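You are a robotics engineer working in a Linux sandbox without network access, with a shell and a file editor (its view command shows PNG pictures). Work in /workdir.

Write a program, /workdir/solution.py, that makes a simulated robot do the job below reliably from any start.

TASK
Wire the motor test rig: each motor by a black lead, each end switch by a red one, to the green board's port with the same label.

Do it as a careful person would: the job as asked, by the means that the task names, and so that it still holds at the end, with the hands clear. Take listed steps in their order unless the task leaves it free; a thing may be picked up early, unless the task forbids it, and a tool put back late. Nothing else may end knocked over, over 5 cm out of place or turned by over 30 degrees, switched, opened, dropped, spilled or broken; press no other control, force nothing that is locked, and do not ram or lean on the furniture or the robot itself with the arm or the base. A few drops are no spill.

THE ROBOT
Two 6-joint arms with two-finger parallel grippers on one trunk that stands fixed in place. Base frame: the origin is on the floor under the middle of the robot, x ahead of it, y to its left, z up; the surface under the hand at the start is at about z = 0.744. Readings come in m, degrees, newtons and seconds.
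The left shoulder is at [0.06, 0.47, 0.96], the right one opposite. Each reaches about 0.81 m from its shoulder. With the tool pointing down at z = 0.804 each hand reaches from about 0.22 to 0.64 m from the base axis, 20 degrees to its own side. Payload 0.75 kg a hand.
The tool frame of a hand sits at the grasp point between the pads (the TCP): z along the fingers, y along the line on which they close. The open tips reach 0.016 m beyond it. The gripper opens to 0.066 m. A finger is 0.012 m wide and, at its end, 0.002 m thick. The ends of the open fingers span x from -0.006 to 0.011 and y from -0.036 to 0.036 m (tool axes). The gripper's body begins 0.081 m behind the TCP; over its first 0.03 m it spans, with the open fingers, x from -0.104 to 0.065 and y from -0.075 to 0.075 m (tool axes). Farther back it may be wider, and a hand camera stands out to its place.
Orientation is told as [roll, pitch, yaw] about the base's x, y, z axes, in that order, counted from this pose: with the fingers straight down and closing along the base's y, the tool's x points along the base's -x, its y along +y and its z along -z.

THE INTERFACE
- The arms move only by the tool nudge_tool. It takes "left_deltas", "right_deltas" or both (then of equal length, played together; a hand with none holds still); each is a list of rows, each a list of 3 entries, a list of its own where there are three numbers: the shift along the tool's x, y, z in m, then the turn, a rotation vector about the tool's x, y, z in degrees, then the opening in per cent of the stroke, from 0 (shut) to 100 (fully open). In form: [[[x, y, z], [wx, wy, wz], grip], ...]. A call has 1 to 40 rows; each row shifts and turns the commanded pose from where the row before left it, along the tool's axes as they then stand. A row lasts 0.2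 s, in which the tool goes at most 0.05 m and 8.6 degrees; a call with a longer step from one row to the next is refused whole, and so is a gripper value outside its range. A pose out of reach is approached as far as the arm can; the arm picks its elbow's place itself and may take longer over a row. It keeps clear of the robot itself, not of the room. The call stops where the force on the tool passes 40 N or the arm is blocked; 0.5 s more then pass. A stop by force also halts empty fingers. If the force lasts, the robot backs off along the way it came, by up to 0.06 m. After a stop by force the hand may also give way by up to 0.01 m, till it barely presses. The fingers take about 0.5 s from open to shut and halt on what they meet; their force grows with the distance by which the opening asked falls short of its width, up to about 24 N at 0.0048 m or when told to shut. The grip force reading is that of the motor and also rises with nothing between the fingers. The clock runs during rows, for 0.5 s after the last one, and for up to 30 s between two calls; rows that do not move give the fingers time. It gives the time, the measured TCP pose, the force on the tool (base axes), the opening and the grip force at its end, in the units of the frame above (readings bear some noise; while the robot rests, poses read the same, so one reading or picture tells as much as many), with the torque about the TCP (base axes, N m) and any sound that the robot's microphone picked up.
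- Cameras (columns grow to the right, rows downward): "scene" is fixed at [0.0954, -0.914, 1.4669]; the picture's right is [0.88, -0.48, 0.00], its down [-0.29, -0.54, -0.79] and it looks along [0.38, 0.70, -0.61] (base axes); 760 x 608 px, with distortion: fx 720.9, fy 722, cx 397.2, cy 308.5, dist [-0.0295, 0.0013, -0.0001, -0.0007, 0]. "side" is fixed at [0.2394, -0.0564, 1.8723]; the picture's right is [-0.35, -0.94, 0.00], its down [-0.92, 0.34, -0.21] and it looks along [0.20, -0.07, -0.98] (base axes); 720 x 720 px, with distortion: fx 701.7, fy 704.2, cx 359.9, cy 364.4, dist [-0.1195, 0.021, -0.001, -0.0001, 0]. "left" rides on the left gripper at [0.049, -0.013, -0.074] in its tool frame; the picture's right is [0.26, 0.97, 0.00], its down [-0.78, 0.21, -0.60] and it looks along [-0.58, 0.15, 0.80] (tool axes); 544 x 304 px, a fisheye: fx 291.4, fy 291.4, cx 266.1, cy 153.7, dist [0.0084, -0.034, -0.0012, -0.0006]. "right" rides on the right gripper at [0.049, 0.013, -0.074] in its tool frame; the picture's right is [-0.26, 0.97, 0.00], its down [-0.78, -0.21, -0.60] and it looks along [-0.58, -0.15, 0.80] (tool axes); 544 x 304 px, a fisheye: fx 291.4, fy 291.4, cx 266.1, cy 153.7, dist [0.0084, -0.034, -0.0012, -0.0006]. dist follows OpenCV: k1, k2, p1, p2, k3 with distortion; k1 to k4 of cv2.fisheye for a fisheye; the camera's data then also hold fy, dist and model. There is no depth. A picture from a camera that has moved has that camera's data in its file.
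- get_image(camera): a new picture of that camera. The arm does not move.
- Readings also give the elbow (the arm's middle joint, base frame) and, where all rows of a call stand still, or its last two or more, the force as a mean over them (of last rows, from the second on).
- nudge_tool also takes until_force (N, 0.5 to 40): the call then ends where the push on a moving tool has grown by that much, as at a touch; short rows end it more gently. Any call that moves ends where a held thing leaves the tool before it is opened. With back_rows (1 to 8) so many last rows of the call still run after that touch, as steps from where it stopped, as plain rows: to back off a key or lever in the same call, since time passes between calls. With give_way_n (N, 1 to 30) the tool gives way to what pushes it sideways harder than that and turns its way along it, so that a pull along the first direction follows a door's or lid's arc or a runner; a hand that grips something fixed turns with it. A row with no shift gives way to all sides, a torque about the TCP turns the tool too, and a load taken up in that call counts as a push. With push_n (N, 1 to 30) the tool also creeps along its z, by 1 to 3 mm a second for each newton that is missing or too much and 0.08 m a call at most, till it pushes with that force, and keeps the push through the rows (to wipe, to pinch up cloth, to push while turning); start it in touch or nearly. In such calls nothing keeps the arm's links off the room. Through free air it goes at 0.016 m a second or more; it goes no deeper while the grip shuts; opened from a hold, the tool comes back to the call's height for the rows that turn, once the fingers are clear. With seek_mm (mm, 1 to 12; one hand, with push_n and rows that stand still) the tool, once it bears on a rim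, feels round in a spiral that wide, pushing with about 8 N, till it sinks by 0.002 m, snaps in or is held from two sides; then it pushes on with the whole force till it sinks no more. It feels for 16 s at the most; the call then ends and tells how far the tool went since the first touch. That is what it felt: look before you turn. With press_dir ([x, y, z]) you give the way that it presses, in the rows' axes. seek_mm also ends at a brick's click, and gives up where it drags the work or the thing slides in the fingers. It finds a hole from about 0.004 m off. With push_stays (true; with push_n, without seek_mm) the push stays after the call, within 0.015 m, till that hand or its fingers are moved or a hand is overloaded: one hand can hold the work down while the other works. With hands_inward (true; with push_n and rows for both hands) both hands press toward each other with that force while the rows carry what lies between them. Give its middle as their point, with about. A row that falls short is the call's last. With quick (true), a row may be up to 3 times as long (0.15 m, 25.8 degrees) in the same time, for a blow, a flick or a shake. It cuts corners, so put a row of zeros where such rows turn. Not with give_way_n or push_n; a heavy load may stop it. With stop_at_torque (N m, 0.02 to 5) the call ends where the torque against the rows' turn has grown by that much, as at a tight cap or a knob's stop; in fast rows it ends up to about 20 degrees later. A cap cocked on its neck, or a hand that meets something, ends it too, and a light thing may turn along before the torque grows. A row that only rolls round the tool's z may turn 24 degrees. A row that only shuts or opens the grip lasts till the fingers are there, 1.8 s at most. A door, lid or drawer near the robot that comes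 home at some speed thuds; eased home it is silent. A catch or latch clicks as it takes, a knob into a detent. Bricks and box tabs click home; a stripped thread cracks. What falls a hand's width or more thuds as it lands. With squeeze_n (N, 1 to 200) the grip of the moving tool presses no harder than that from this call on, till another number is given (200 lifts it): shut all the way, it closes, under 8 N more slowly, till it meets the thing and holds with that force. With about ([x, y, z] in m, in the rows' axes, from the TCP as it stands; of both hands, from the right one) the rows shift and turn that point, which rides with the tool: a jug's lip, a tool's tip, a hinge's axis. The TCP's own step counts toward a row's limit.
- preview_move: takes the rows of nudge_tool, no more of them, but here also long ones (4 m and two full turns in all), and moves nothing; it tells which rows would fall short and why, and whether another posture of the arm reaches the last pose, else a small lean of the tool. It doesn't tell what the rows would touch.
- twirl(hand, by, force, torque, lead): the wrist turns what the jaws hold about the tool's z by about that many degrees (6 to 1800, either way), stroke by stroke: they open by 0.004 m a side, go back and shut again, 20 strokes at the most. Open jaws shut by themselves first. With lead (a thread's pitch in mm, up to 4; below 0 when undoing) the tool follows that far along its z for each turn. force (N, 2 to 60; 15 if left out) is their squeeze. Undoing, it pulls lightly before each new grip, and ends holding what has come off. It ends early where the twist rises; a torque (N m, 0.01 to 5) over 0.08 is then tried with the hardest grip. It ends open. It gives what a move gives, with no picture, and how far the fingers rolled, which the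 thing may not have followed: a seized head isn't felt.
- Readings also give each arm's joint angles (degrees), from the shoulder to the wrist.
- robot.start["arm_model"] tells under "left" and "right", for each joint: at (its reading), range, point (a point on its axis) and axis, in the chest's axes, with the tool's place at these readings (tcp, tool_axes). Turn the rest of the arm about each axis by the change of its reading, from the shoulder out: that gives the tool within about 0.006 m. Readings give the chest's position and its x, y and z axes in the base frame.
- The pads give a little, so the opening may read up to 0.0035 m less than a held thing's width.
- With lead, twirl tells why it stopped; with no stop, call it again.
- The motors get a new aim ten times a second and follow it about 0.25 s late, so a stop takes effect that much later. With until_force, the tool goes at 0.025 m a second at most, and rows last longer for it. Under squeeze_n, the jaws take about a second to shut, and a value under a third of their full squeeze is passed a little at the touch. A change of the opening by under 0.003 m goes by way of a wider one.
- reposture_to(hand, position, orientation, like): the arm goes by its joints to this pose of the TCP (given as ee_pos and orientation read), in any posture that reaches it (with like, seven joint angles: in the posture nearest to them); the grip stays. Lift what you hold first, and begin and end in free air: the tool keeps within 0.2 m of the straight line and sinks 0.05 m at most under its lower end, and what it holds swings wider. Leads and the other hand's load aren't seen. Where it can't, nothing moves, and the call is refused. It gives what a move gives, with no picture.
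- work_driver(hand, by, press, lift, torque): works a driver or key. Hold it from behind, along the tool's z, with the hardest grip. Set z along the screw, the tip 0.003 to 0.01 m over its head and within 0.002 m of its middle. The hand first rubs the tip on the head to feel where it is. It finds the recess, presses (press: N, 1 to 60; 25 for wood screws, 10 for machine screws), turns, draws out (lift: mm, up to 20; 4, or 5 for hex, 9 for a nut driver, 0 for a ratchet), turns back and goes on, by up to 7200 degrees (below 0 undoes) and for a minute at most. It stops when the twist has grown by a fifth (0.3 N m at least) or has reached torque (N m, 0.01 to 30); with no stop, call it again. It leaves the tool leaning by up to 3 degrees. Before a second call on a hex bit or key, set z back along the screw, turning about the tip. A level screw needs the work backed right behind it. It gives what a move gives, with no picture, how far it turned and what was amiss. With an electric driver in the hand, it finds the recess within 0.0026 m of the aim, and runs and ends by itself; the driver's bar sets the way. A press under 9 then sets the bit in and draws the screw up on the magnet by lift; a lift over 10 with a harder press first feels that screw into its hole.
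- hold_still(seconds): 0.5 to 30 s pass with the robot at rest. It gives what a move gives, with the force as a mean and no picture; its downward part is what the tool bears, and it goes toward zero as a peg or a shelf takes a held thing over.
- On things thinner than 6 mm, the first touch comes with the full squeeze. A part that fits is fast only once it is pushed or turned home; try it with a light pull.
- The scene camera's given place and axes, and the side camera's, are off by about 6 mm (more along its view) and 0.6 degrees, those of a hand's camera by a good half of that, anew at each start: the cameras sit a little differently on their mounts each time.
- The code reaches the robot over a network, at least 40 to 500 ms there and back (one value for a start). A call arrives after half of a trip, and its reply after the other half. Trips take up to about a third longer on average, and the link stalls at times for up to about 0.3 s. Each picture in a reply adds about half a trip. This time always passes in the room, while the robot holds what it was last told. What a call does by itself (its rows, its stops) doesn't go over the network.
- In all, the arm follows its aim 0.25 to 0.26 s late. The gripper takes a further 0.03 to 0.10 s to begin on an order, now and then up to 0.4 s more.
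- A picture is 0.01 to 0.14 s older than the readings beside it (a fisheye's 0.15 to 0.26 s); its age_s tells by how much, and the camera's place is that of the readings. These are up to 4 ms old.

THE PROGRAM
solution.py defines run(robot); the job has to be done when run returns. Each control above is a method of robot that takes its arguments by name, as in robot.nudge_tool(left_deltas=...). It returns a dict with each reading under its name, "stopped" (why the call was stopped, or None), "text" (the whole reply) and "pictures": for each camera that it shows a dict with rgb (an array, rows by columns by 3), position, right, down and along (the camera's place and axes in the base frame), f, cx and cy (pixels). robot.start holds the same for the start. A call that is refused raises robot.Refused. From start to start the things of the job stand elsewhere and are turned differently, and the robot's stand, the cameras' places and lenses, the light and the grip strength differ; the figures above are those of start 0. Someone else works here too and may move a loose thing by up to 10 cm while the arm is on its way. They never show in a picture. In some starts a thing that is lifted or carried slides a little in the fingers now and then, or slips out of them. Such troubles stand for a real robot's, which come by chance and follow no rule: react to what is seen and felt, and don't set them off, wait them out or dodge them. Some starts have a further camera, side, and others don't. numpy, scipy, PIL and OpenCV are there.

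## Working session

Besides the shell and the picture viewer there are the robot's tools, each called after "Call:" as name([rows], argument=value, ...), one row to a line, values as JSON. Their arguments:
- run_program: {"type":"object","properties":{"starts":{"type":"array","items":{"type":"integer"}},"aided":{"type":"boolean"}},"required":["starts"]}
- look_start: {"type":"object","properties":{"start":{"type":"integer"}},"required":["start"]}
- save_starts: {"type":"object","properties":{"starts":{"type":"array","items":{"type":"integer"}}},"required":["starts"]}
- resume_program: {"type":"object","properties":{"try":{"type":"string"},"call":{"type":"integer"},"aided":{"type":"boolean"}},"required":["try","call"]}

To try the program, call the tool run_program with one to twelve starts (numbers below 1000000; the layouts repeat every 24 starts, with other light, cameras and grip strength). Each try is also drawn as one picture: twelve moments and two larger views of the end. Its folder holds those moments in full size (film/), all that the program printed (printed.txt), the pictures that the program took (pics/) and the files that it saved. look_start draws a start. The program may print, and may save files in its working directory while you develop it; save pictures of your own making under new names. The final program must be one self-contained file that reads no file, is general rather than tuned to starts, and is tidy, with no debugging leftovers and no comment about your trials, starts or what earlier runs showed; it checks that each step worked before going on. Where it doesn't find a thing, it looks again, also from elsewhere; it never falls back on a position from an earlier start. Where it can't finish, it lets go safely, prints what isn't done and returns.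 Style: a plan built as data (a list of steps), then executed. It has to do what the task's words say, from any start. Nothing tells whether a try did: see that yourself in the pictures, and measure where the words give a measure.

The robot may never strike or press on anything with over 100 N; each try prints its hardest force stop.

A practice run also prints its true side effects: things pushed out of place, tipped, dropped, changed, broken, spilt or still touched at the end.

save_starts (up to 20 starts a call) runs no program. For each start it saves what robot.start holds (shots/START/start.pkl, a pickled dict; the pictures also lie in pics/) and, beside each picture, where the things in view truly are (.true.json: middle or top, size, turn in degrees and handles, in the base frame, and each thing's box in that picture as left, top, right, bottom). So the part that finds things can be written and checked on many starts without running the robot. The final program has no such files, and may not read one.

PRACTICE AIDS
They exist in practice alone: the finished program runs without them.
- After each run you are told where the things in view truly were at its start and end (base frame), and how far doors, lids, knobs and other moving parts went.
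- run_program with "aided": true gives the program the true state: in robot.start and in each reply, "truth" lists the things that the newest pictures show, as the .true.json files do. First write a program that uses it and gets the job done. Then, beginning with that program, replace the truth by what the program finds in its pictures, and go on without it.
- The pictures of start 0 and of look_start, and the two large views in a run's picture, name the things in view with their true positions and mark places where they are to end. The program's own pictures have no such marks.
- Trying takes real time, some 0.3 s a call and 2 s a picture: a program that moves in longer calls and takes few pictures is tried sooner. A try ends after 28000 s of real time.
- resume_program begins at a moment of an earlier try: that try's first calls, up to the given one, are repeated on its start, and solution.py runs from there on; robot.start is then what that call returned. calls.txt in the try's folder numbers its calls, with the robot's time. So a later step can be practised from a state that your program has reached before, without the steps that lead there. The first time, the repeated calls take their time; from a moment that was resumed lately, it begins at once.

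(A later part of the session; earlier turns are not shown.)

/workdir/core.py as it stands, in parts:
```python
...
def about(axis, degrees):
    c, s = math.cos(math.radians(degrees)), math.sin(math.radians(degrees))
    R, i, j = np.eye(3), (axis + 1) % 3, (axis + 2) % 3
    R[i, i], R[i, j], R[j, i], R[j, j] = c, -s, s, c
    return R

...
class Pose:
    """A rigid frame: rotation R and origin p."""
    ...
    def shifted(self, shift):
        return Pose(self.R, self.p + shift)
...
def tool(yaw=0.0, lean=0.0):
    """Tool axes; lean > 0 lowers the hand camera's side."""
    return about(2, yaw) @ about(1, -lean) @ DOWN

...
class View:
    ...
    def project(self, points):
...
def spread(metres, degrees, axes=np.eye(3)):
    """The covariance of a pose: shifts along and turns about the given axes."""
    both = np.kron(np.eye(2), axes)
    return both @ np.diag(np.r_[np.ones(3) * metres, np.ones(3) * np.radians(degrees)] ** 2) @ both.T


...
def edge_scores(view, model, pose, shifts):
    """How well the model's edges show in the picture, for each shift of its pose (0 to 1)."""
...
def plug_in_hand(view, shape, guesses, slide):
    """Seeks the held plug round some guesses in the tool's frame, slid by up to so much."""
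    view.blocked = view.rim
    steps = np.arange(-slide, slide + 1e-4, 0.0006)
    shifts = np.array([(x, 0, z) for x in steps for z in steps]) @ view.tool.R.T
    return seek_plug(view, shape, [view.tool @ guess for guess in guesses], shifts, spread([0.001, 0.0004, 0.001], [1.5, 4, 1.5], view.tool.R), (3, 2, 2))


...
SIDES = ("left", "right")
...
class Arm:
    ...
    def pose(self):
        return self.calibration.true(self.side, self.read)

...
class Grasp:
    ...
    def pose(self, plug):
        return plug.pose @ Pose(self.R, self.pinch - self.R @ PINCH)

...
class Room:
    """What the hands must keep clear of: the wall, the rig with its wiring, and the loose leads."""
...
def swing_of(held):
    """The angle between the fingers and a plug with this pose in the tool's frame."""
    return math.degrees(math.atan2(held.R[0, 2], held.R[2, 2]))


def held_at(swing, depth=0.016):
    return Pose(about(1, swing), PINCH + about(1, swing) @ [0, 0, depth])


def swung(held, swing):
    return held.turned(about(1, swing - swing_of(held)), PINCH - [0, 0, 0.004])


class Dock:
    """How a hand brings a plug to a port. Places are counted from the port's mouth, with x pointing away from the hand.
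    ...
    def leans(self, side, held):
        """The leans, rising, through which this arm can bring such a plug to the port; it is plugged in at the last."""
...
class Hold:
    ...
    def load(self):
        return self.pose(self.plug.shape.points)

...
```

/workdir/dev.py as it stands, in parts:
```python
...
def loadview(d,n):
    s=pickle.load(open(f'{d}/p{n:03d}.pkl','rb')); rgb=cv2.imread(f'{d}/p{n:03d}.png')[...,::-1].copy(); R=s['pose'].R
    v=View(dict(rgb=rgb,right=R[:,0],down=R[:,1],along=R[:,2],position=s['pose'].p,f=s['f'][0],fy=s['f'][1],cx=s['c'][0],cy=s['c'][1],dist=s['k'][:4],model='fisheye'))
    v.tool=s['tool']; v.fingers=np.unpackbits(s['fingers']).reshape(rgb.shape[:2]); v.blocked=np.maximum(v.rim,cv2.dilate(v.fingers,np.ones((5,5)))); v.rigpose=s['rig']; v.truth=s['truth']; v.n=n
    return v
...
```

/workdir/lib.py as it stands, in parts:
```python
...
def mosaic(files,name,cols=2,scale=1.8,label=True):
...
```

View /workdir/v/held.png

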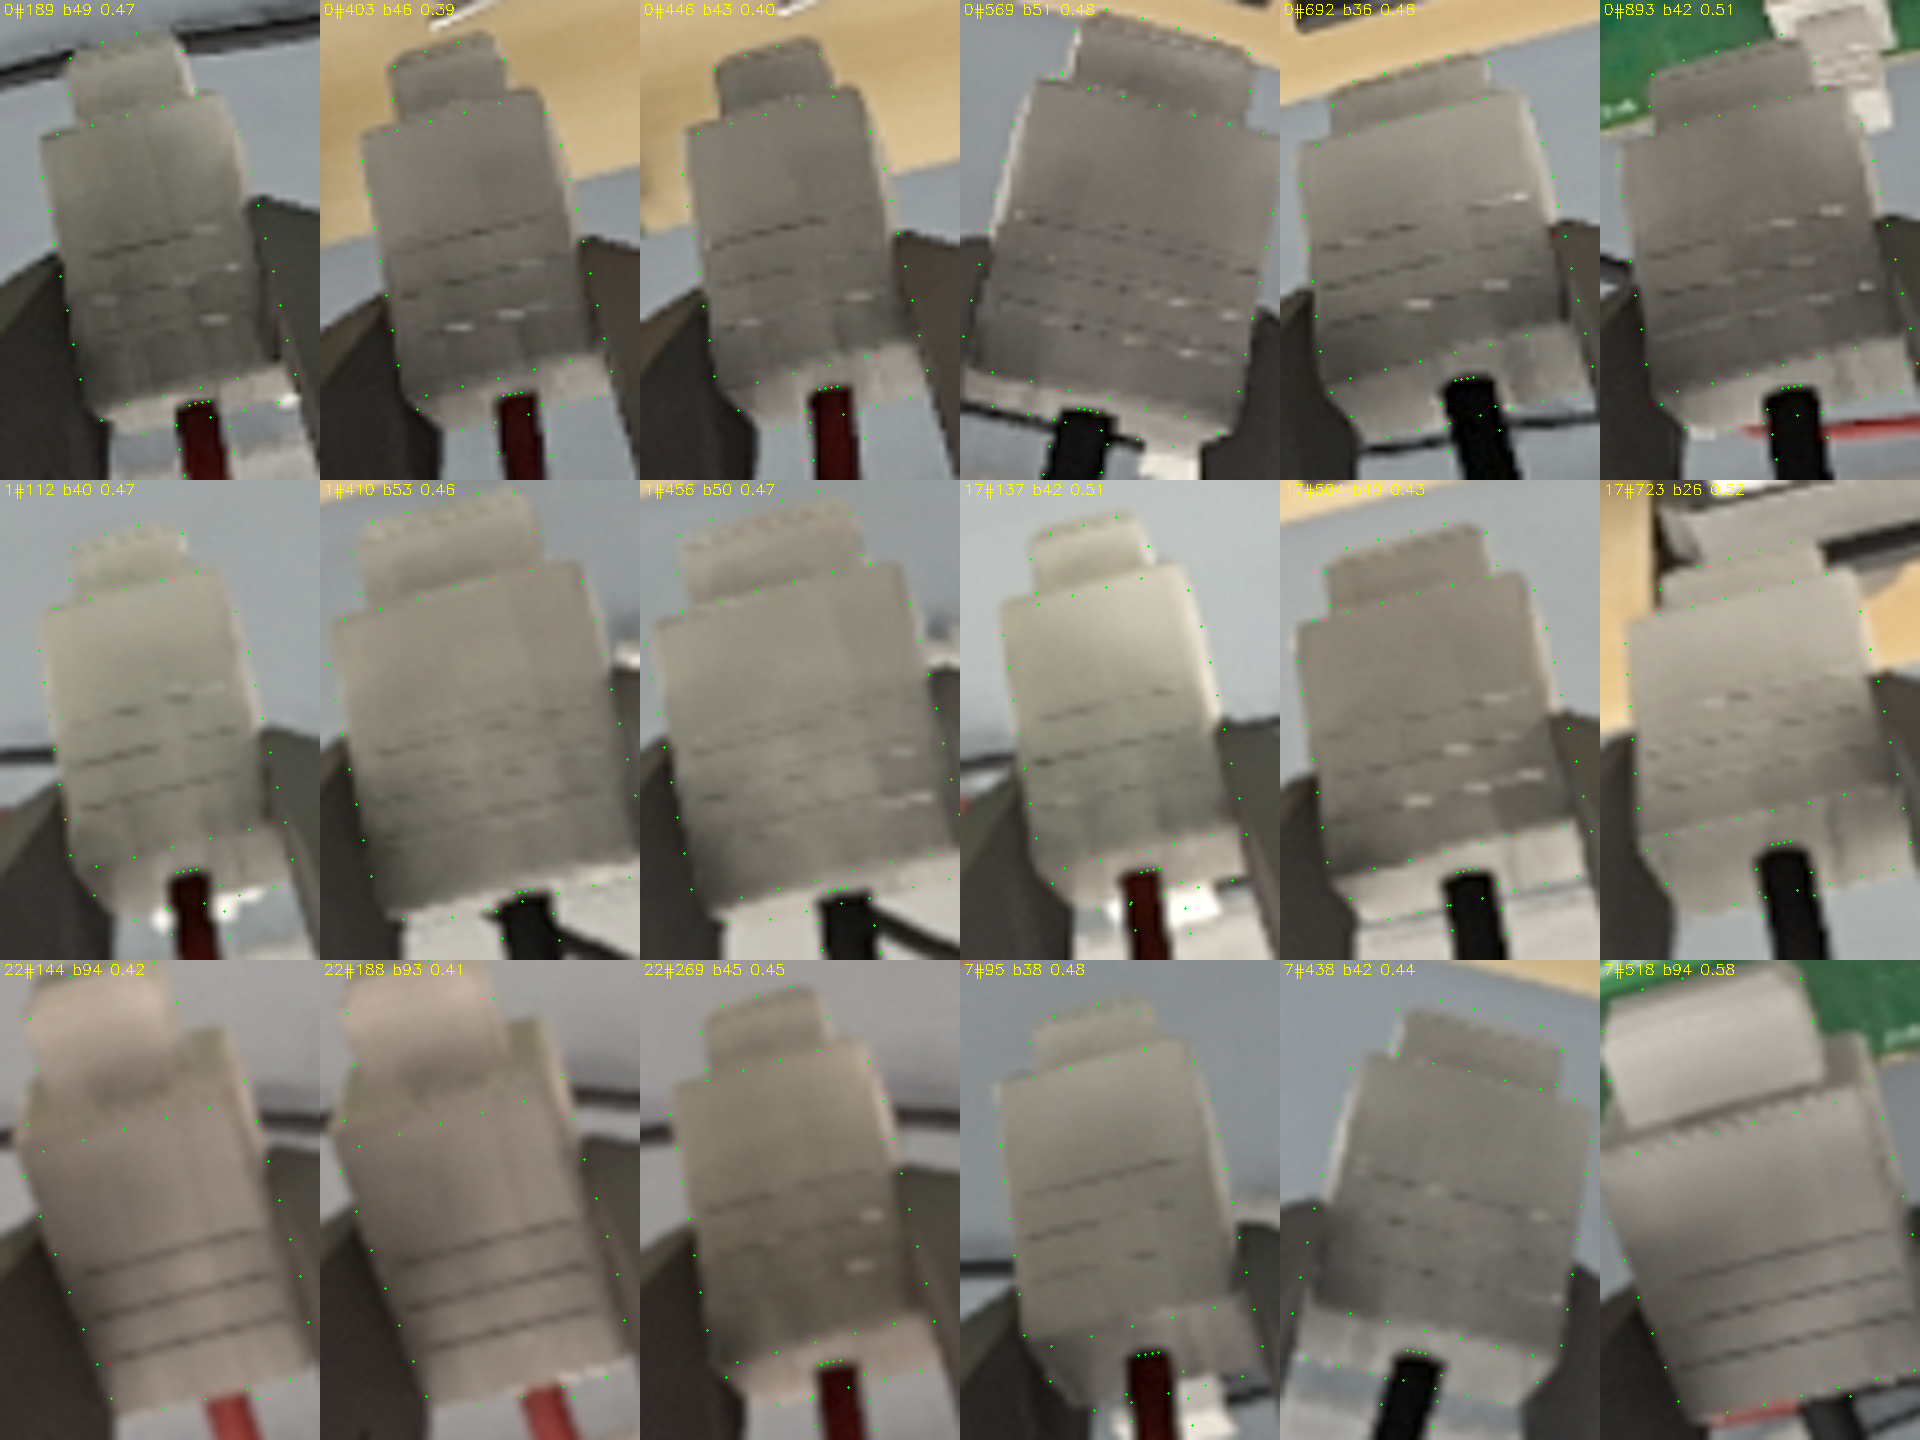

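```bash
cd /workdir; cat > t17.py <<'E'
import sys,pickle,re; from core import *; import dev
np.set_printoptions(precision=1,suppress=True,linewidth=220)
D=[e for e in pickle.load(open('held027.pkl','rb')) if e['rig'] and e['fit'] and abs(e['pose'].p[1])<0.004]
def unsigned(shape):
    def f(eye):
        E=shape(eye).copy(); E[E[:,9]>0,9:]=0; return E
    return f
def run(name,fit):
    res={}
    for e in D:
        v=e.setdefault('v',None) or dev.loadview(e['d'],e['n']); e['v']=v; v.blocked=v.rim
        m=re.search(r'guess b(-?\d+) \[(.*?)\]',e['fit']); b=float(m[1]); x,z=[float(a)/1000 for a in m[2].split()]
        guess=Pose(about(1,b),PINCH-about(1,b)@[x,0,z]); f=fit(v,SHAPES[e['wide'],False],guess,e['stage']); h=v.tool.inv@f.pose
        t=e['pose']; d=t.R.T@(h([0,0,NOSE])-t([0,0,NOSE]))*1000
        res.setdefault(e['stage']=='plug_in',[]).append((swing_of(h)-swing_of(t),*d,f.score,swing_of(t),e['n']))
    for k,r in res.items():
        r=np.array(r); print(name,'before' if k else 'after',len(r),'mean',r[:,:4].mean(0),'std',r[:,:4].std(0),'score %.2f min %.2f'%(r[:,4].mean(),r[:,4].min()),'bad',[(int(a[6]),int(a[5]),int(a[0])) for a in r if abs(a[0])>7])
def around(guess,stage): return [swung(guess,swing_of(guess)+s) for s in (range(-28,13,4) if stage=='plug_in' else range(-16,61,4))]
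if __name__=='__main__':
    run('old',lambda v,sh,g,st: plug_in_hand(v,sh,around(g,st),0.003))
    run('uns',lambda v,sh,g,st: plug_in_hand(v,unsigned(sh),around(g,st),0.003))
E
python3 t17.py
```

```text
old before 50 mean [-0.8  0.1  0.1 -0.6] std [3.1 1.3 0.7 1.1] score 0.73 min 0.51 bad [(760, 63, 10)]
old after 72 mean [-3.1 -1.1  0.1 -1.5] std [9.3 3.9 0.5 1.1] score 0.49 min 0.37 bad [(376, 45, -15), (446, 43, -13), (499, 43, -14), (554, 52, 24), (569, 51, 26), (586, 48, 28), (305, 42, -13), (435, 48, -17), (504, 40, -13), (515, 44, -14), (608, 46, -17), (144, 94, -15), (159, 93, -13), (173, 94, -15), (188, 93, -17), (201, 92, -17), (214, 93, -18), (572, 41, -11), (582, 41, -11), (374, 36, -7), (385, 37, 17), (438, 42, -13), (504, 94, -7), (544, 94, -7), (557, 94, -7)]
uns before 50 mean [ 0.5  0.4  0.1 -0.5] std [3.1 1.1 0.7 1.1] score 0.76 min 0.56 bad [(475, 63, 9)]
uns after 72 mean [-1.8 -0.6  0.1 -0.9] std [5.3 1.8 0.5 0.7] score 0.64 min 0.54 bad [(144, 94, -15), (159, 93, -13), (173, 94, -16), (188, 93, -17), (201, 92, -16), (214, 93, -15), (95, 38, -11), (385, 37, 16)]
```

```bash
cd /workdir; cat > t18.py <<'E'
from t17 import *
from lib import mosaic
ims=[]
for e in D:
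    if (e['d'][14:],e['n']) in (('22',144),('22',188),('7',95),('7',385),('7',504),('7',475)):
        v=dev.loadview(e['d'],e['n']); v.blocked=v.rim; sh=unsigned(SHAPES[e['wide'],False]); t=e['pose']
        steps=np.arange(-0.004,0.0041,0.0004); shifts=np.array([(x,y,z) for x in steps for y in (-0.0004,0,0.0004) for z in steps])@v.tool.R.T
        row=[]
        for s in range(-20,21,4):
            P=v.tool@swung(Pose(t.R,t.p*[1,0,1]),swing_of(t)+s); sc=edge_scores(v,sh,P,shifts); row.append(sc.max())
            if s in(0,-16 if e['n']!=385 else 16):
                P=P.shifted(shifts[sc.argmax()]); k=4; c=np.round(v.project((v.tool@t)([0,0,-0.006]))).astype(int); im=cv2.resize(v.rgb[c[1]-60:c[1]+60,c[0]-38:c[0]+38],None,fx=k,fy=k,interpolation=cv2.INTER_CUBIC)
                for u in v.project(P(sh(P.inv(v.pose.p))[:,:3])): cv2.circle(im,tuple(np.round((u-c+[38,60]+.5)*k-.5).astype(int)),1,(0,255,0),-1)
                cv2.putText(im,f"{e['n']} {s} {sc.max():.2f}",(3,14),0,0.5,(255,255,0),1); ims.append(im)
        print(e['n'],round(swing_of(t)),t.inv(PINCH)*1000,np.array(row)*100)
mosaic(ims,'held',cols=6,scale=1)
E
python3 t18.py
```

```text
144 94 [ -1.9   0.6 -14.1] [51.7 56.3 57.  54.2 53.4 52.8 50.5 49.4 48.5 47.9 47.7]
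188 93 [ -2.3   0.6 -14.6] [51.3 54.4 56.2 53.7 54.1 52.9 49.7 49.3 47.8 48.3 45.9]
95 38 [ -7.3  -0.3 -14.8] [53.8 54.5 56.5 55.3 57.6 56.7 54.1 49.6 46.8 46.7 48.1]
385 37 [ -1.1   1.1 -12.9] [52.5 53.3 56.8 60.3 59.8 58.  57.4 60.6 61.1 62.6 62.1]
504 94 [ -1.5   0.2 -17. ] [61.  64.4 66.2 68.  68.4 65.6 60.  61.6 59.9 58.6 57.1]
```

View /workdir/v/held.png

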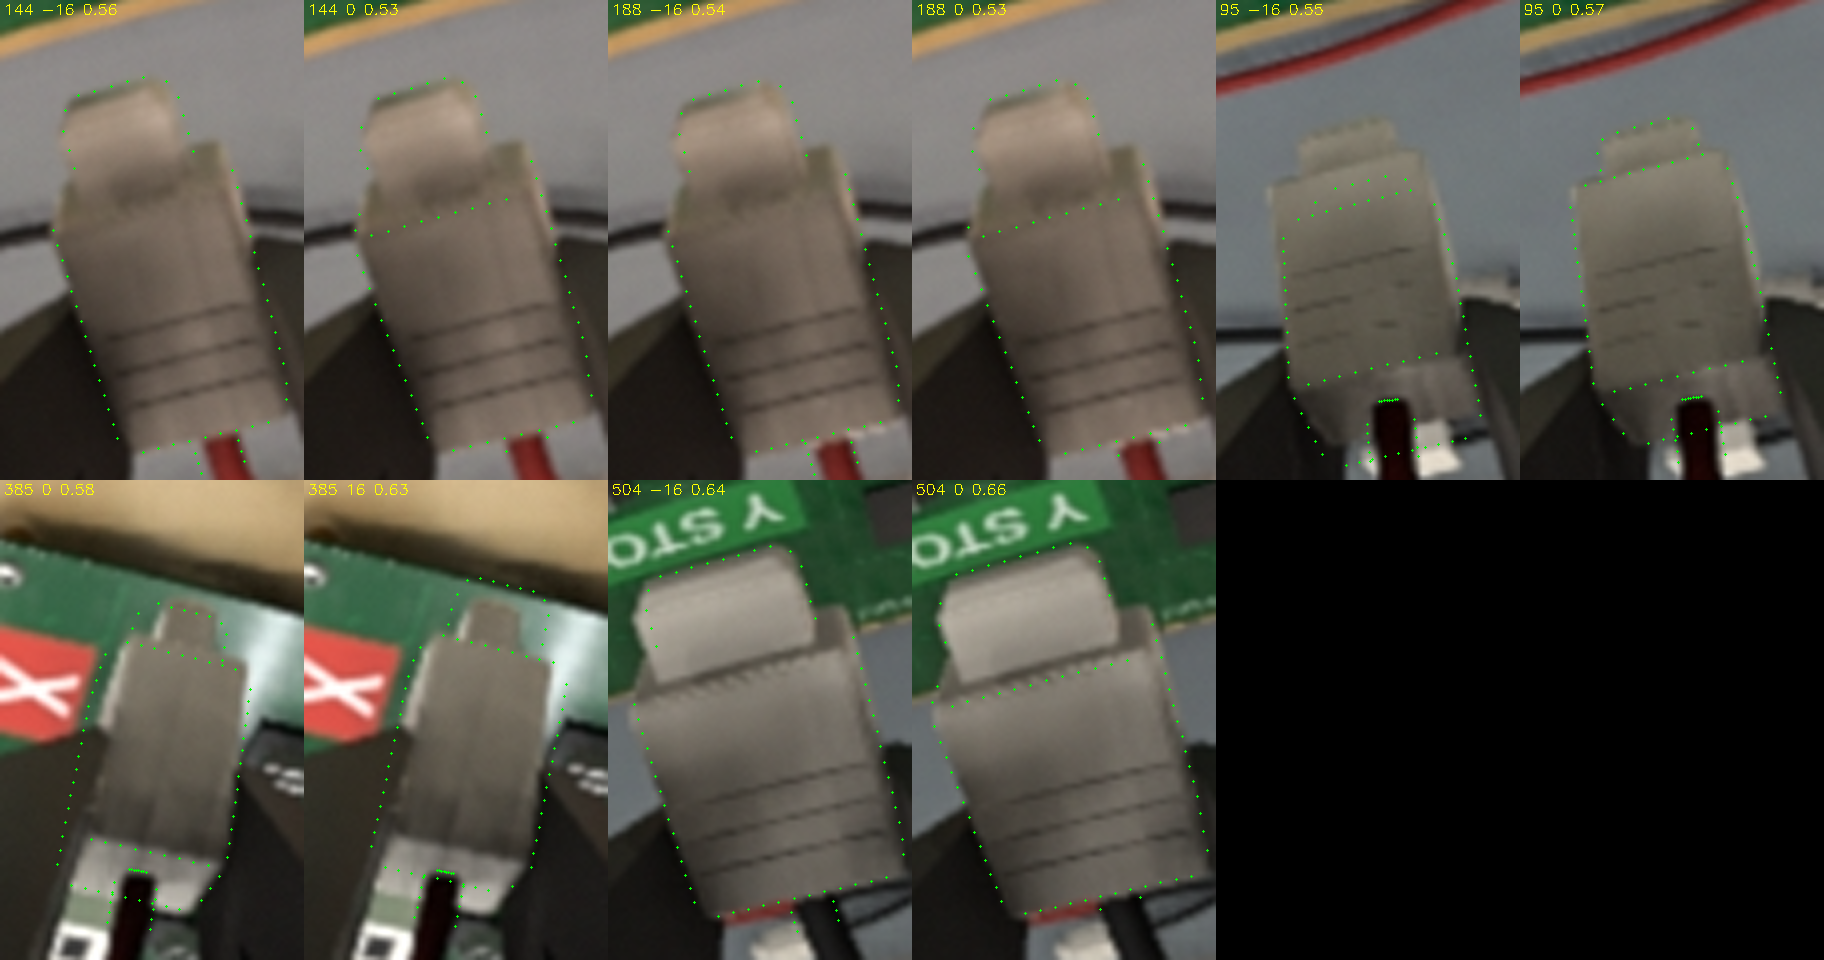

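```bash
cd /workdir; rm -rf old/parts_ctx9; cp -r parts old/parts_ctx9; cat ed.py; python3 - <<'E'
s=open('t17.py').read()
s=s.replace("SHAPES[e['wide'],False],guess","SHAPES[e['wide'],'EDGE' in e['fit']],guess")
s=s[:s.index("if __name__")]+'''
def held2(shape,front=True):
    def f(eye):
        E=shape(eye).copy(); inner=(np.abs(E[:,9:]).sum(1)==0)&(E[:,2]>-0.001)
        E[E[:,9]>0,9:]=0; return E[~inner]
    return f
def seek(view, shape, guesses, slide, price, cov=([0.001, 0.0004, 0.001], [1.5, 4, 1.5]),top=3):
    steps = np.arange(-slide, slide + 1e-4, 0.0006)
    shifts = np.array([(x, 0, z) for x in steps for z in steps]) @ view.tool.R.T
    found=[]
    for g in guesses:
        pose=view.tool@g; sc=edge_scores(view,shape,pose,shifts)-price*(np.linalg.norm(shifts,axis=1)/slide)**2; found.append((sc.max(),pose.shifted(shifts[sc.argmax()]),pose))
    fits=[(Fit([view],shape,pose,spread(*cov,view.tool.R),(3,2,2),pose([0,0,-0.01])),g) for _,pose,g in sorted(found,key=lambda f:-f[0])[:top]]
    return max(fits,key=lambda f:f[0].score-price*(np.linalg.norm(f[0].pose([0,0,-0.01])-f[1]([0,0,-0.01]))/slide)**2)[0]
if __name__=='__main__':
    run('h2',lambda v,sh,g,st: plug_in_hand(v,held2(sh),around(g,st),0.003))
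    run('h2 price',lambda v,sh,g,st: seek(v,held2(sh),around(g,st),0.0036,0.03))
    run('h2 top6',lambda v,sh,g,st: seek(v,held2(sh),around(g,st),0.0036,0.0,top=6))
    run('h2 wide',lambda v,sh,g,st: seek(v,held2(sh),[swung(g,s) for s in range(0,110,4)],0.006,0.05,top=5))
'''
open('t17.py','w').write(s)
E
python3 t17.py
```

```text
def sub(f,*pairs):
    f='/workdir/'+f; s=open(f).read()
    for a,b in zip(pairs[::2],pairs[1::2]):
        assert s.count(a)==1,(f,a,s.count(a)); s=s.replace(a,b)
    open(f,'w').write(s)
def cut(f,start,end,new):
    f='/workdir/'+f; s=open(f).read(); assert s.count(start)==1,(start,s.count(start)); i=s.index(start); j=s.index(end,i+1) if end else len(s)
    open(f,'w').write(s[:i]+new+s[j:])
h2 before 50 mean [ 1.9  1.   0.2 -0.4] std [2.2 0.9 0.7 1. ] score 0.77 min 0.68 bad [(475, 63, 9)]
h2 after 72 mean [-0.2 -0.1  0.1 -0.8] std [2.4 1.3 0.4 0.6] score 0.64 min 0.54 bad [(144, 94, -9), (95, 38, -11)]
h2 price before 50 mean [ 2.   1.1  0.2 -0.5] std [2.4 1.  0.7 1.1] score 0.77 min 0.68 bad [(475, 63, 7), (760, 63, 9)]
h2 price after 72 mean [-0.5 -0.1  0.1 -0.9] std [2.5 1.3 0.4 0.6] score 0.64 min 0.54 bad [(144, 94, -9), (173, 94, -9), (201, 92, -8)]
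h2 top6 before 50 mean [ 2.7  1.2  0.2 -0.5] std [3.9 1.3 0.7 1.1] score 0.77 min 0.68 bad [(730, 68, 9), (291, 64, 8), (420, 63, 8), (475, 63, 9), (655, 73, 8), (760, 63, 10), (145, 68, 8), (425, 63, 11), (593, 78, 7)]
h2 top6 after 72 mean [-0.1 -0.   0.2 -0.8] std [2.7 1.4 0.4 0.6] score 0.64 min 0.54 bad [(144, 94, -9), (188, 93, -12)]
h2 wide before 50 mean [ 2.6  1.1  0.2 -0.5] std [3.1 1.2 0.7 1.1] score 0.77 min 0.68 bad [(174, 83, 7), (475, 63, 7), (655, 73, 7), (760, 63, 9), (145, 68, 8), (425, 63, 11)]
h2 wide after 72 mean [-0.5 -0.1  0.1 -0.9] std [3.  1.5 0.4 0.6] score 0.64 min 0.54 bad [(144, 94, -13), (173, 94, -11), (95, 38, -11), (608, 78, 7)]
```

```bash
cd /workdir; cat off.py; cat > t19.py <<'E'
import sys,pickle,glob; from core import *
np.set_printoptions(precision=0,suppress=True,linewidth=200)
for d in sorted(glob.glob('runs/027_start*')):
    f=sorted(glob.glob(d+'/st*.pkl'))[-1]; s=pickle.load(open(f,'rb')); cal=s['calibration']; room=Room(cal,0.32)
    print(d,cal.x[:3]*[1000,1000,1])
    for side in SIDES:
        row=[]
        for port in range(12):
            L=[Dock(cal,room,port,0,port<4 or port>9).leans(side,held_at(sw,dp)) for sw,dp in ((70,0.016),(64,0.017),(55,0.012))]
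            row.append('/'.join(f'{l[0]}-{l[-1]}' if l else '.' for l in L))
        print('  ',side[0],*[f'{p}:{r}' for p,r in enumerate(row) if r!='././.'])
E
python3 t19.py; grep -n -B2 -A6 'SHORT\|TEXT' runs/027_start22/log.txt runs/027_start17/log.txt | cut -c14-250 | head -40
```

```text
"""offline restore of a job + survey from a run dir"""
import sys,pickle,glob,numpy as np
sys.path.insert(0,'/workdir')
import dev,core
from core import *
class Dummy: pass
def restore(d,sn):
    st=max(f for f in glob.glob(d+'/st[0-9]*.pkl') if int(f.split('/st')[-1][:-4])<=sn) if True else None
    st=sorted((int(f.split('/st')[-1][:-4]),f) for f in glob.glob(d+'/st[0-9]*.pkl') if int(f.split('/st')[-1][:-4])<=sn)[-1][1]
    D=pickle.load(open(st,'rb')); job=Job.__new__(Job); job.arms={}
    for s,x in D.pop('arms').items():
        a=Arm.__new__(Arm); a.__dict__.update(x); job.arms[s]=a
    job.__dict__.update(D); dev.CAL[0]=job.calibration
    views=[dev.loadview(d,n) for n in pickle.load(open(f'{d}/s{sn:03d}.pkl','rb'))['views']]
    return job,views
def survey(job,views):
    tethers={o:-job.towards(o) for o in job.filled if job.partner[o] not in job.filled}
    S=Survey(views,job.rig,job.wall,job.filled)
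    for w in (False,True): S.pair(w,{o:v for o,v in tethers.items() if WIDE[o]==w},job.bystanders)
    job.room=Room(job.calibration,job.wall,job.filled,job.arches,S.plugs)
    return S
runs/027_start0 [ 326. -183.   -0.]
   l 6:10-38/10-38/10-38 7:10-38/10-38/10-38 10:10-38/10-38/10-36
   r 0:10-36/10-38/10-36 1:10-36/10-38/10-36 2:10-36/10-36/10-36 3:10-36/10-36/10-36 4:10-38/10-38/10-38 5:10-38/10-38/10-38 7:10-38/10-38/10-38 8:10-34/10-34/10-34 9:10-22/10-22/10-22 10:10-38/10-38/10-36 11:10-38/10-38/10-36
runs/027_start1 [ 371. -232.   -1.]
   l 6:10-38/10-38/10-38 7:10-38/10-38/10-38
   r 0:10-38/10-38/10-38 1:10-38/10-38/10-38 2:10-38/10-38/10-38 3:10-38/10-38/10-38 4:10-38/10-38/10-38 5:10-38/10-38/10-38 6:18-38/18-38/16-38 7:10-38/10-38/10-38 8:10-22/10-22/10-20 9:10-22/10-22/10-20 10:10-38/10-38/10-38 11:10-32/10-32/10-30
runs/027_start14 [326. -84.  -1.]
   l 0:10-36/10-38/10-36 1:10-36/10-38/10-36 4:10-38/10-38/10-38 6:10-38/10-38/10-38 7:10-38/10-38/10-38 10:10-38/10-38/10-36
   r 0:10-36/10-38/10-36 1:10-36/10-38/10-36 2:10-36/10-38/10-36 3:10-36/10-36/10-36 4:10-38/10-38/10-38 5:10-38/10-38/10-38 8:10-38/10-38/10-38 9:10-38/10-38/10-38 10:10-38/10-38/10-36 11:10-36/10-38/10-36
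runs/027_start17 [ 324. -230.    0.]
   l 6:10-38/10-38/10-38 7:10-38/10-38/10-38 10:22-36/22-36/22-36
   r 0:10-34/10-34/10-34 1:10-34/10-34/10-34 2:10-34/10-34/10-34 3:10-34/10-34/10-34 4:10-38/10-38/10-38 5:10-38/10-38/10-38 6:10-38/10-38/10-38 7:10-38/10-38/10-38 8:10-22/10-22/10-22 9:10-22/10-22/10-22 10:10-36/10-36/10-36 11:10-30/10-30/10-28
runs/027_start22 [ 371. -131.   -0.]
   l 0:20-38/20-38/18-38 6:10-38/10-38/10-38 7:10-38/10-38/10-38 10:10-38/10-38/10-38
   r 0:10-38/10-38/10-38 1:10-38/10-38/10-38 2:10-38/10-38/10-38 3:10-38/10-38/10-38 4:10-38/10-38/10-38 5:10-38/10-38/10-38 7:34-38/34-38/32-38 8:10-38/10-38/10-38 9:10-24/10-24/10-22 10:10-38/10-38/10-38 11:10-38/10-38/10-38
runs/027_start7 [327. -80.  -0.]
   l 0:10-36/10-38/10-36 1:10-36/10-38/10-36 4:10-38/10-38/10-38 6:10-38/10-38/10-38 7:10-38/10-38/10-38 10:10-38/10-38/10-36
   r 0:10-36/10-38/10-36 1:10-36/10-38/10-36 2:10-36/10-38/10-36 3:10-36/10-38/10-36 4:10-38/10-38/10-38 5:10-38/10-38/10-38 8:10-38/10-38/10-38 9:10-38/10-38/10-38 10:10-38/10-38/10-36 11:10-38/10-38/10-36
t22/log.txt-980-< pick False
t22/log.txt-981-> #618 lay_out(7,None) 
t22/log.txt:982:  TEXT ['right hand out of reach, approached as far as the arm can: row 26 (row 26: joint 6 at its end (1 is at the shoulder); short by 0.006 m and 2.0 degrees)']
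t22/log.txt-983-    #619 nud r 40  [0.5906, 0.0159, 1.0703] [72.2, 17.2, -85.6] F [-3.0, -4.5, -0.9] op 0.0276 q [-62.3, 47.6, 175.3] t 1373.4
t22/log.txt-984-    #621 rep r 0  [0.5905, 0.0159, 1.0702] [72.1, 17.3, -85.7] F [2.2, 2.5, 0.6] op 0.0276 q [-62.1, 47.7, 175.3] t 1374.8
t22/log.txt-985-    #622 nud r 35  [0.5596, -0.2231, 0.796] [-2.9, 19.2, 86.5] F [0.3, 0.4, 2.9] op 0.0234 q [-17.3, 86.5, -52.2] t 1382.6
t22/log.txt-986-    #623 nud r 6  [0.5558, -0.2259, 0.7561] [-1.9, 19.8, 86.8] F [-0.3, 1.6, 0.5] op 0.0234 q [-17.3, 83.2, -51.2] t 1384.6
t22/log.txt-987-    #624 nud r 3  [0.5539, -0.2268, 0.7571] [-1.4, 20.1, 86.8] F [5.5, 4.1, -1.3] op 0.0234 q [-17.2, 83.8, -51.2] t 1386.0
t22/log.txt-988-     err [-1.7  0.7 -0.4] goal [ 179.  -108.7    4.8]

t17/log.txt-1083-< press_home True
t17/log.txt-1084-    #677 nud r 3 {'squeeze_n': 200} [0.2847, -0.2487, 0.793] [-0.4, -38.0, 2.9] F [0.2, -0.4, -0.7] op 0.0268 q [-89.9, 33.1, 146.0] t 1464.9
t17/log.txt:1085:  TEXT ["right hand out of reach, approached as far as the arm can: row 2 (row 2: the arm would meet the robot's body; short by 0.01 m and 0.0 degrees)"]
t17/log.txt-1086-    #678 nud r 6  [0.2808, -0.2485, 0.7987] [-0.4, -37.8, 2.5] F [1.8, 1.7, -2.6] op 0.0268 q [-86.5, 33.4, 143.4] t 1465.9
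t17/log.txt-1087-    #679 rep r 0  [0.2795, -0.2495, 0.7984] [-0.6, -37.6, 2.5] F [-0.6, -0.4, -0.6] op 0.0268 q [-86.1, 33.4, 143.1] t 1466.8
t17/log.txt-1088-    #680 nud r 18  [0.2752, -0.2498, 0.8913] [-0.4, -10.5, 4.4] F [-1.5, -1.6, -0.2] op 0.0268 q [-10.6, 47.7, 53.1] t 1471.0
t17/log.txt-1089-> #680 advance(8) t=1471 real=2002 filled=[2, 4, 5, 7, 10, 11]
t17/log.txt-1090-    #681 nud r 13  [0.3279, -0.0286, 0.9826] [0.8, 9.0, 2.9] F [-2.6, -5.3, -2.2] op 0.0656 q [7.8, 98.9, 53.8] t 1474.3
t17/log.txt-1091-    #682 look r 621 0.79 s0 [ 0.2 -0.1  0.3] pinch [ -3.5 199.4 228.7]
```

```bash
cd /workdir; grep -n -A22 'pick(B\[200' runs/027_start17/log.txt | cut -c1-200; python3 -c "
import pickle,numpy as np
r=pickle.load(open('rigs.pkl','rb')); print(np.round(np.array(list(r.values()) if isinstance(r,dict) else r,float)[:,:3],3).tolist())"
```

```text
1273:> #800 pick(B[200.4 582.9   5.5]h127,left,Gs88t0c1.8) 
1274-    #801 nud l 15  [0.5258, 0.3449, 0.8225] [-0.8, 2.9, -53.0] F [-0.6, 0.7, 0.6] op 0.045 q [-1.3, 64.6, -37.0] t 1715.6
1275-    #802 look l None pinch [197.7 578.8  65.6]
1276-   rest#802 B[199.5 583.9   4.8]h117 tilt[-7.6 -5. ] moved[ 0.7  1.9 -1.5] sc 0.74
1277-    #803 nud l 7  [0.5226, 0.3423, 0.7731] [-1.0, 18.5, -64.2] F [-3.8, 0.5, 0.5] op 0.045 q [-12.5, 74.8, -38.9] t 1718.4
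1278-     err [-8.9  1.7 -6.1] goal [201.8 579.   23.8]
1279-    #804 look l None pinch [193.  580.6  17.9]
1280-   rest#804 B[200.5 583.3   3.1]h115 tilt[ -8.5 -11.8] moved[ 1.3 -0.7 -2.8] sc 0.72
1281-    #805 nud l 5  [0.5267, 0.3524, 0.7564] [-1.2, 12.0, -65.1] F [4.4, 0.9, -0.1] op 0.0313 q [-8.8, 65.7, -43.3] t 1720.5
1282-    #806 nud l 4  [0.5271, 0.3407, 0.7572] [-1.2, 10.9, -66.3] F [1.1, -0.5, 0.9] op 0.0307 q [-8.0, 65.2, -43.9] t 1722.1
1283-    #807 nud l 3  [0.5277, 0.3417, 0.7573] [-1.0, 11.1, -66.5] F [0.0, 0.3, -0.4] op 0.0307 q [-8.4, 65.1, -43.9] t 1723.3
1284-    #808 nud l 3  [0.5277, 0.3405, 0.7573] [-1.1, 10.7, -66.4] F [-2.4, 1.5, -0.1] op 0.0307 q [-8.0, 65.0, -44.1] t 1724.5
1285-     err [-3.6 -1.  -2. ] goal [202.7 578.2   2.8]
1286-    #809 nud l 4  [0.5291, 0.3411, 0.7572] [-0.9, 10.5, -66.3] F [0.0, 0.9, 1.2] op 0.0023 q [-8.0, 64.7, -44.1] t 1726.1
1287-    #810 nud l 5  [0.527, 0.3413, 0.793] [-1.9, 11.3, -66.3] F [0.0, -0.3, -1.2] op 0.0025 q [-7.5, 70.4, -44.8] t 1727.8
1288-< #810 grip TROUBLE the fingers hold no plug
1289-< #810 pick TROUBLE the fingers hold no plug
1290-    #811 nud l 3 {'squeeze_n': 200} [0.5276, 0.3407, 0.794] [-1.9, 11.1, -66.3] F [0.3, 0.1, -2.4] op 0.0365 q [-7.4, 70.4, -44.8] t 1729.2
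1291-    #812 nud l 6  [0.5307, 0.3397, 0.8429] [-2.0, 11.1, -66.2] F [-1.6, 0.1, -2.5] op 0.0365 q [-7.1, 77.5, -45.6] t 1731.0
1292-< #812 advance TROUBLE the fingers hold no plug
1293-Another go is needed: the fingers hold no plug
1294-> #812 advance(6) t=1731 real=2346 filled=[1, 2, 4, 5, 7, 8, 10, 11]
1295-    #813 nud l 17  [0.3231, 0.1048, 0.9747] [1.3, 10.8, -0.3] F [-1.4, 1.7, -1.6] op 0.0662 q [7.5, 90.8, 50.1] t 1735.2Traceback (most recent call last):
  File "<string>", line 3, in <module>
    r=pickle.load(open('rigs.pkl','rb')); print(np.round(np.array(list(r.values()) if isinstance(r,dict) else r,float)[:,:3],3).tolist())
                                                         ~~~~~~~~^^^^^^^^^^^^^^^^^^^^^^^^^^^^^^^^^^^^^^^^^^^^^^^^^^^^^
TypeError: float() argument must be a string or a real number, not 'Pose'
```

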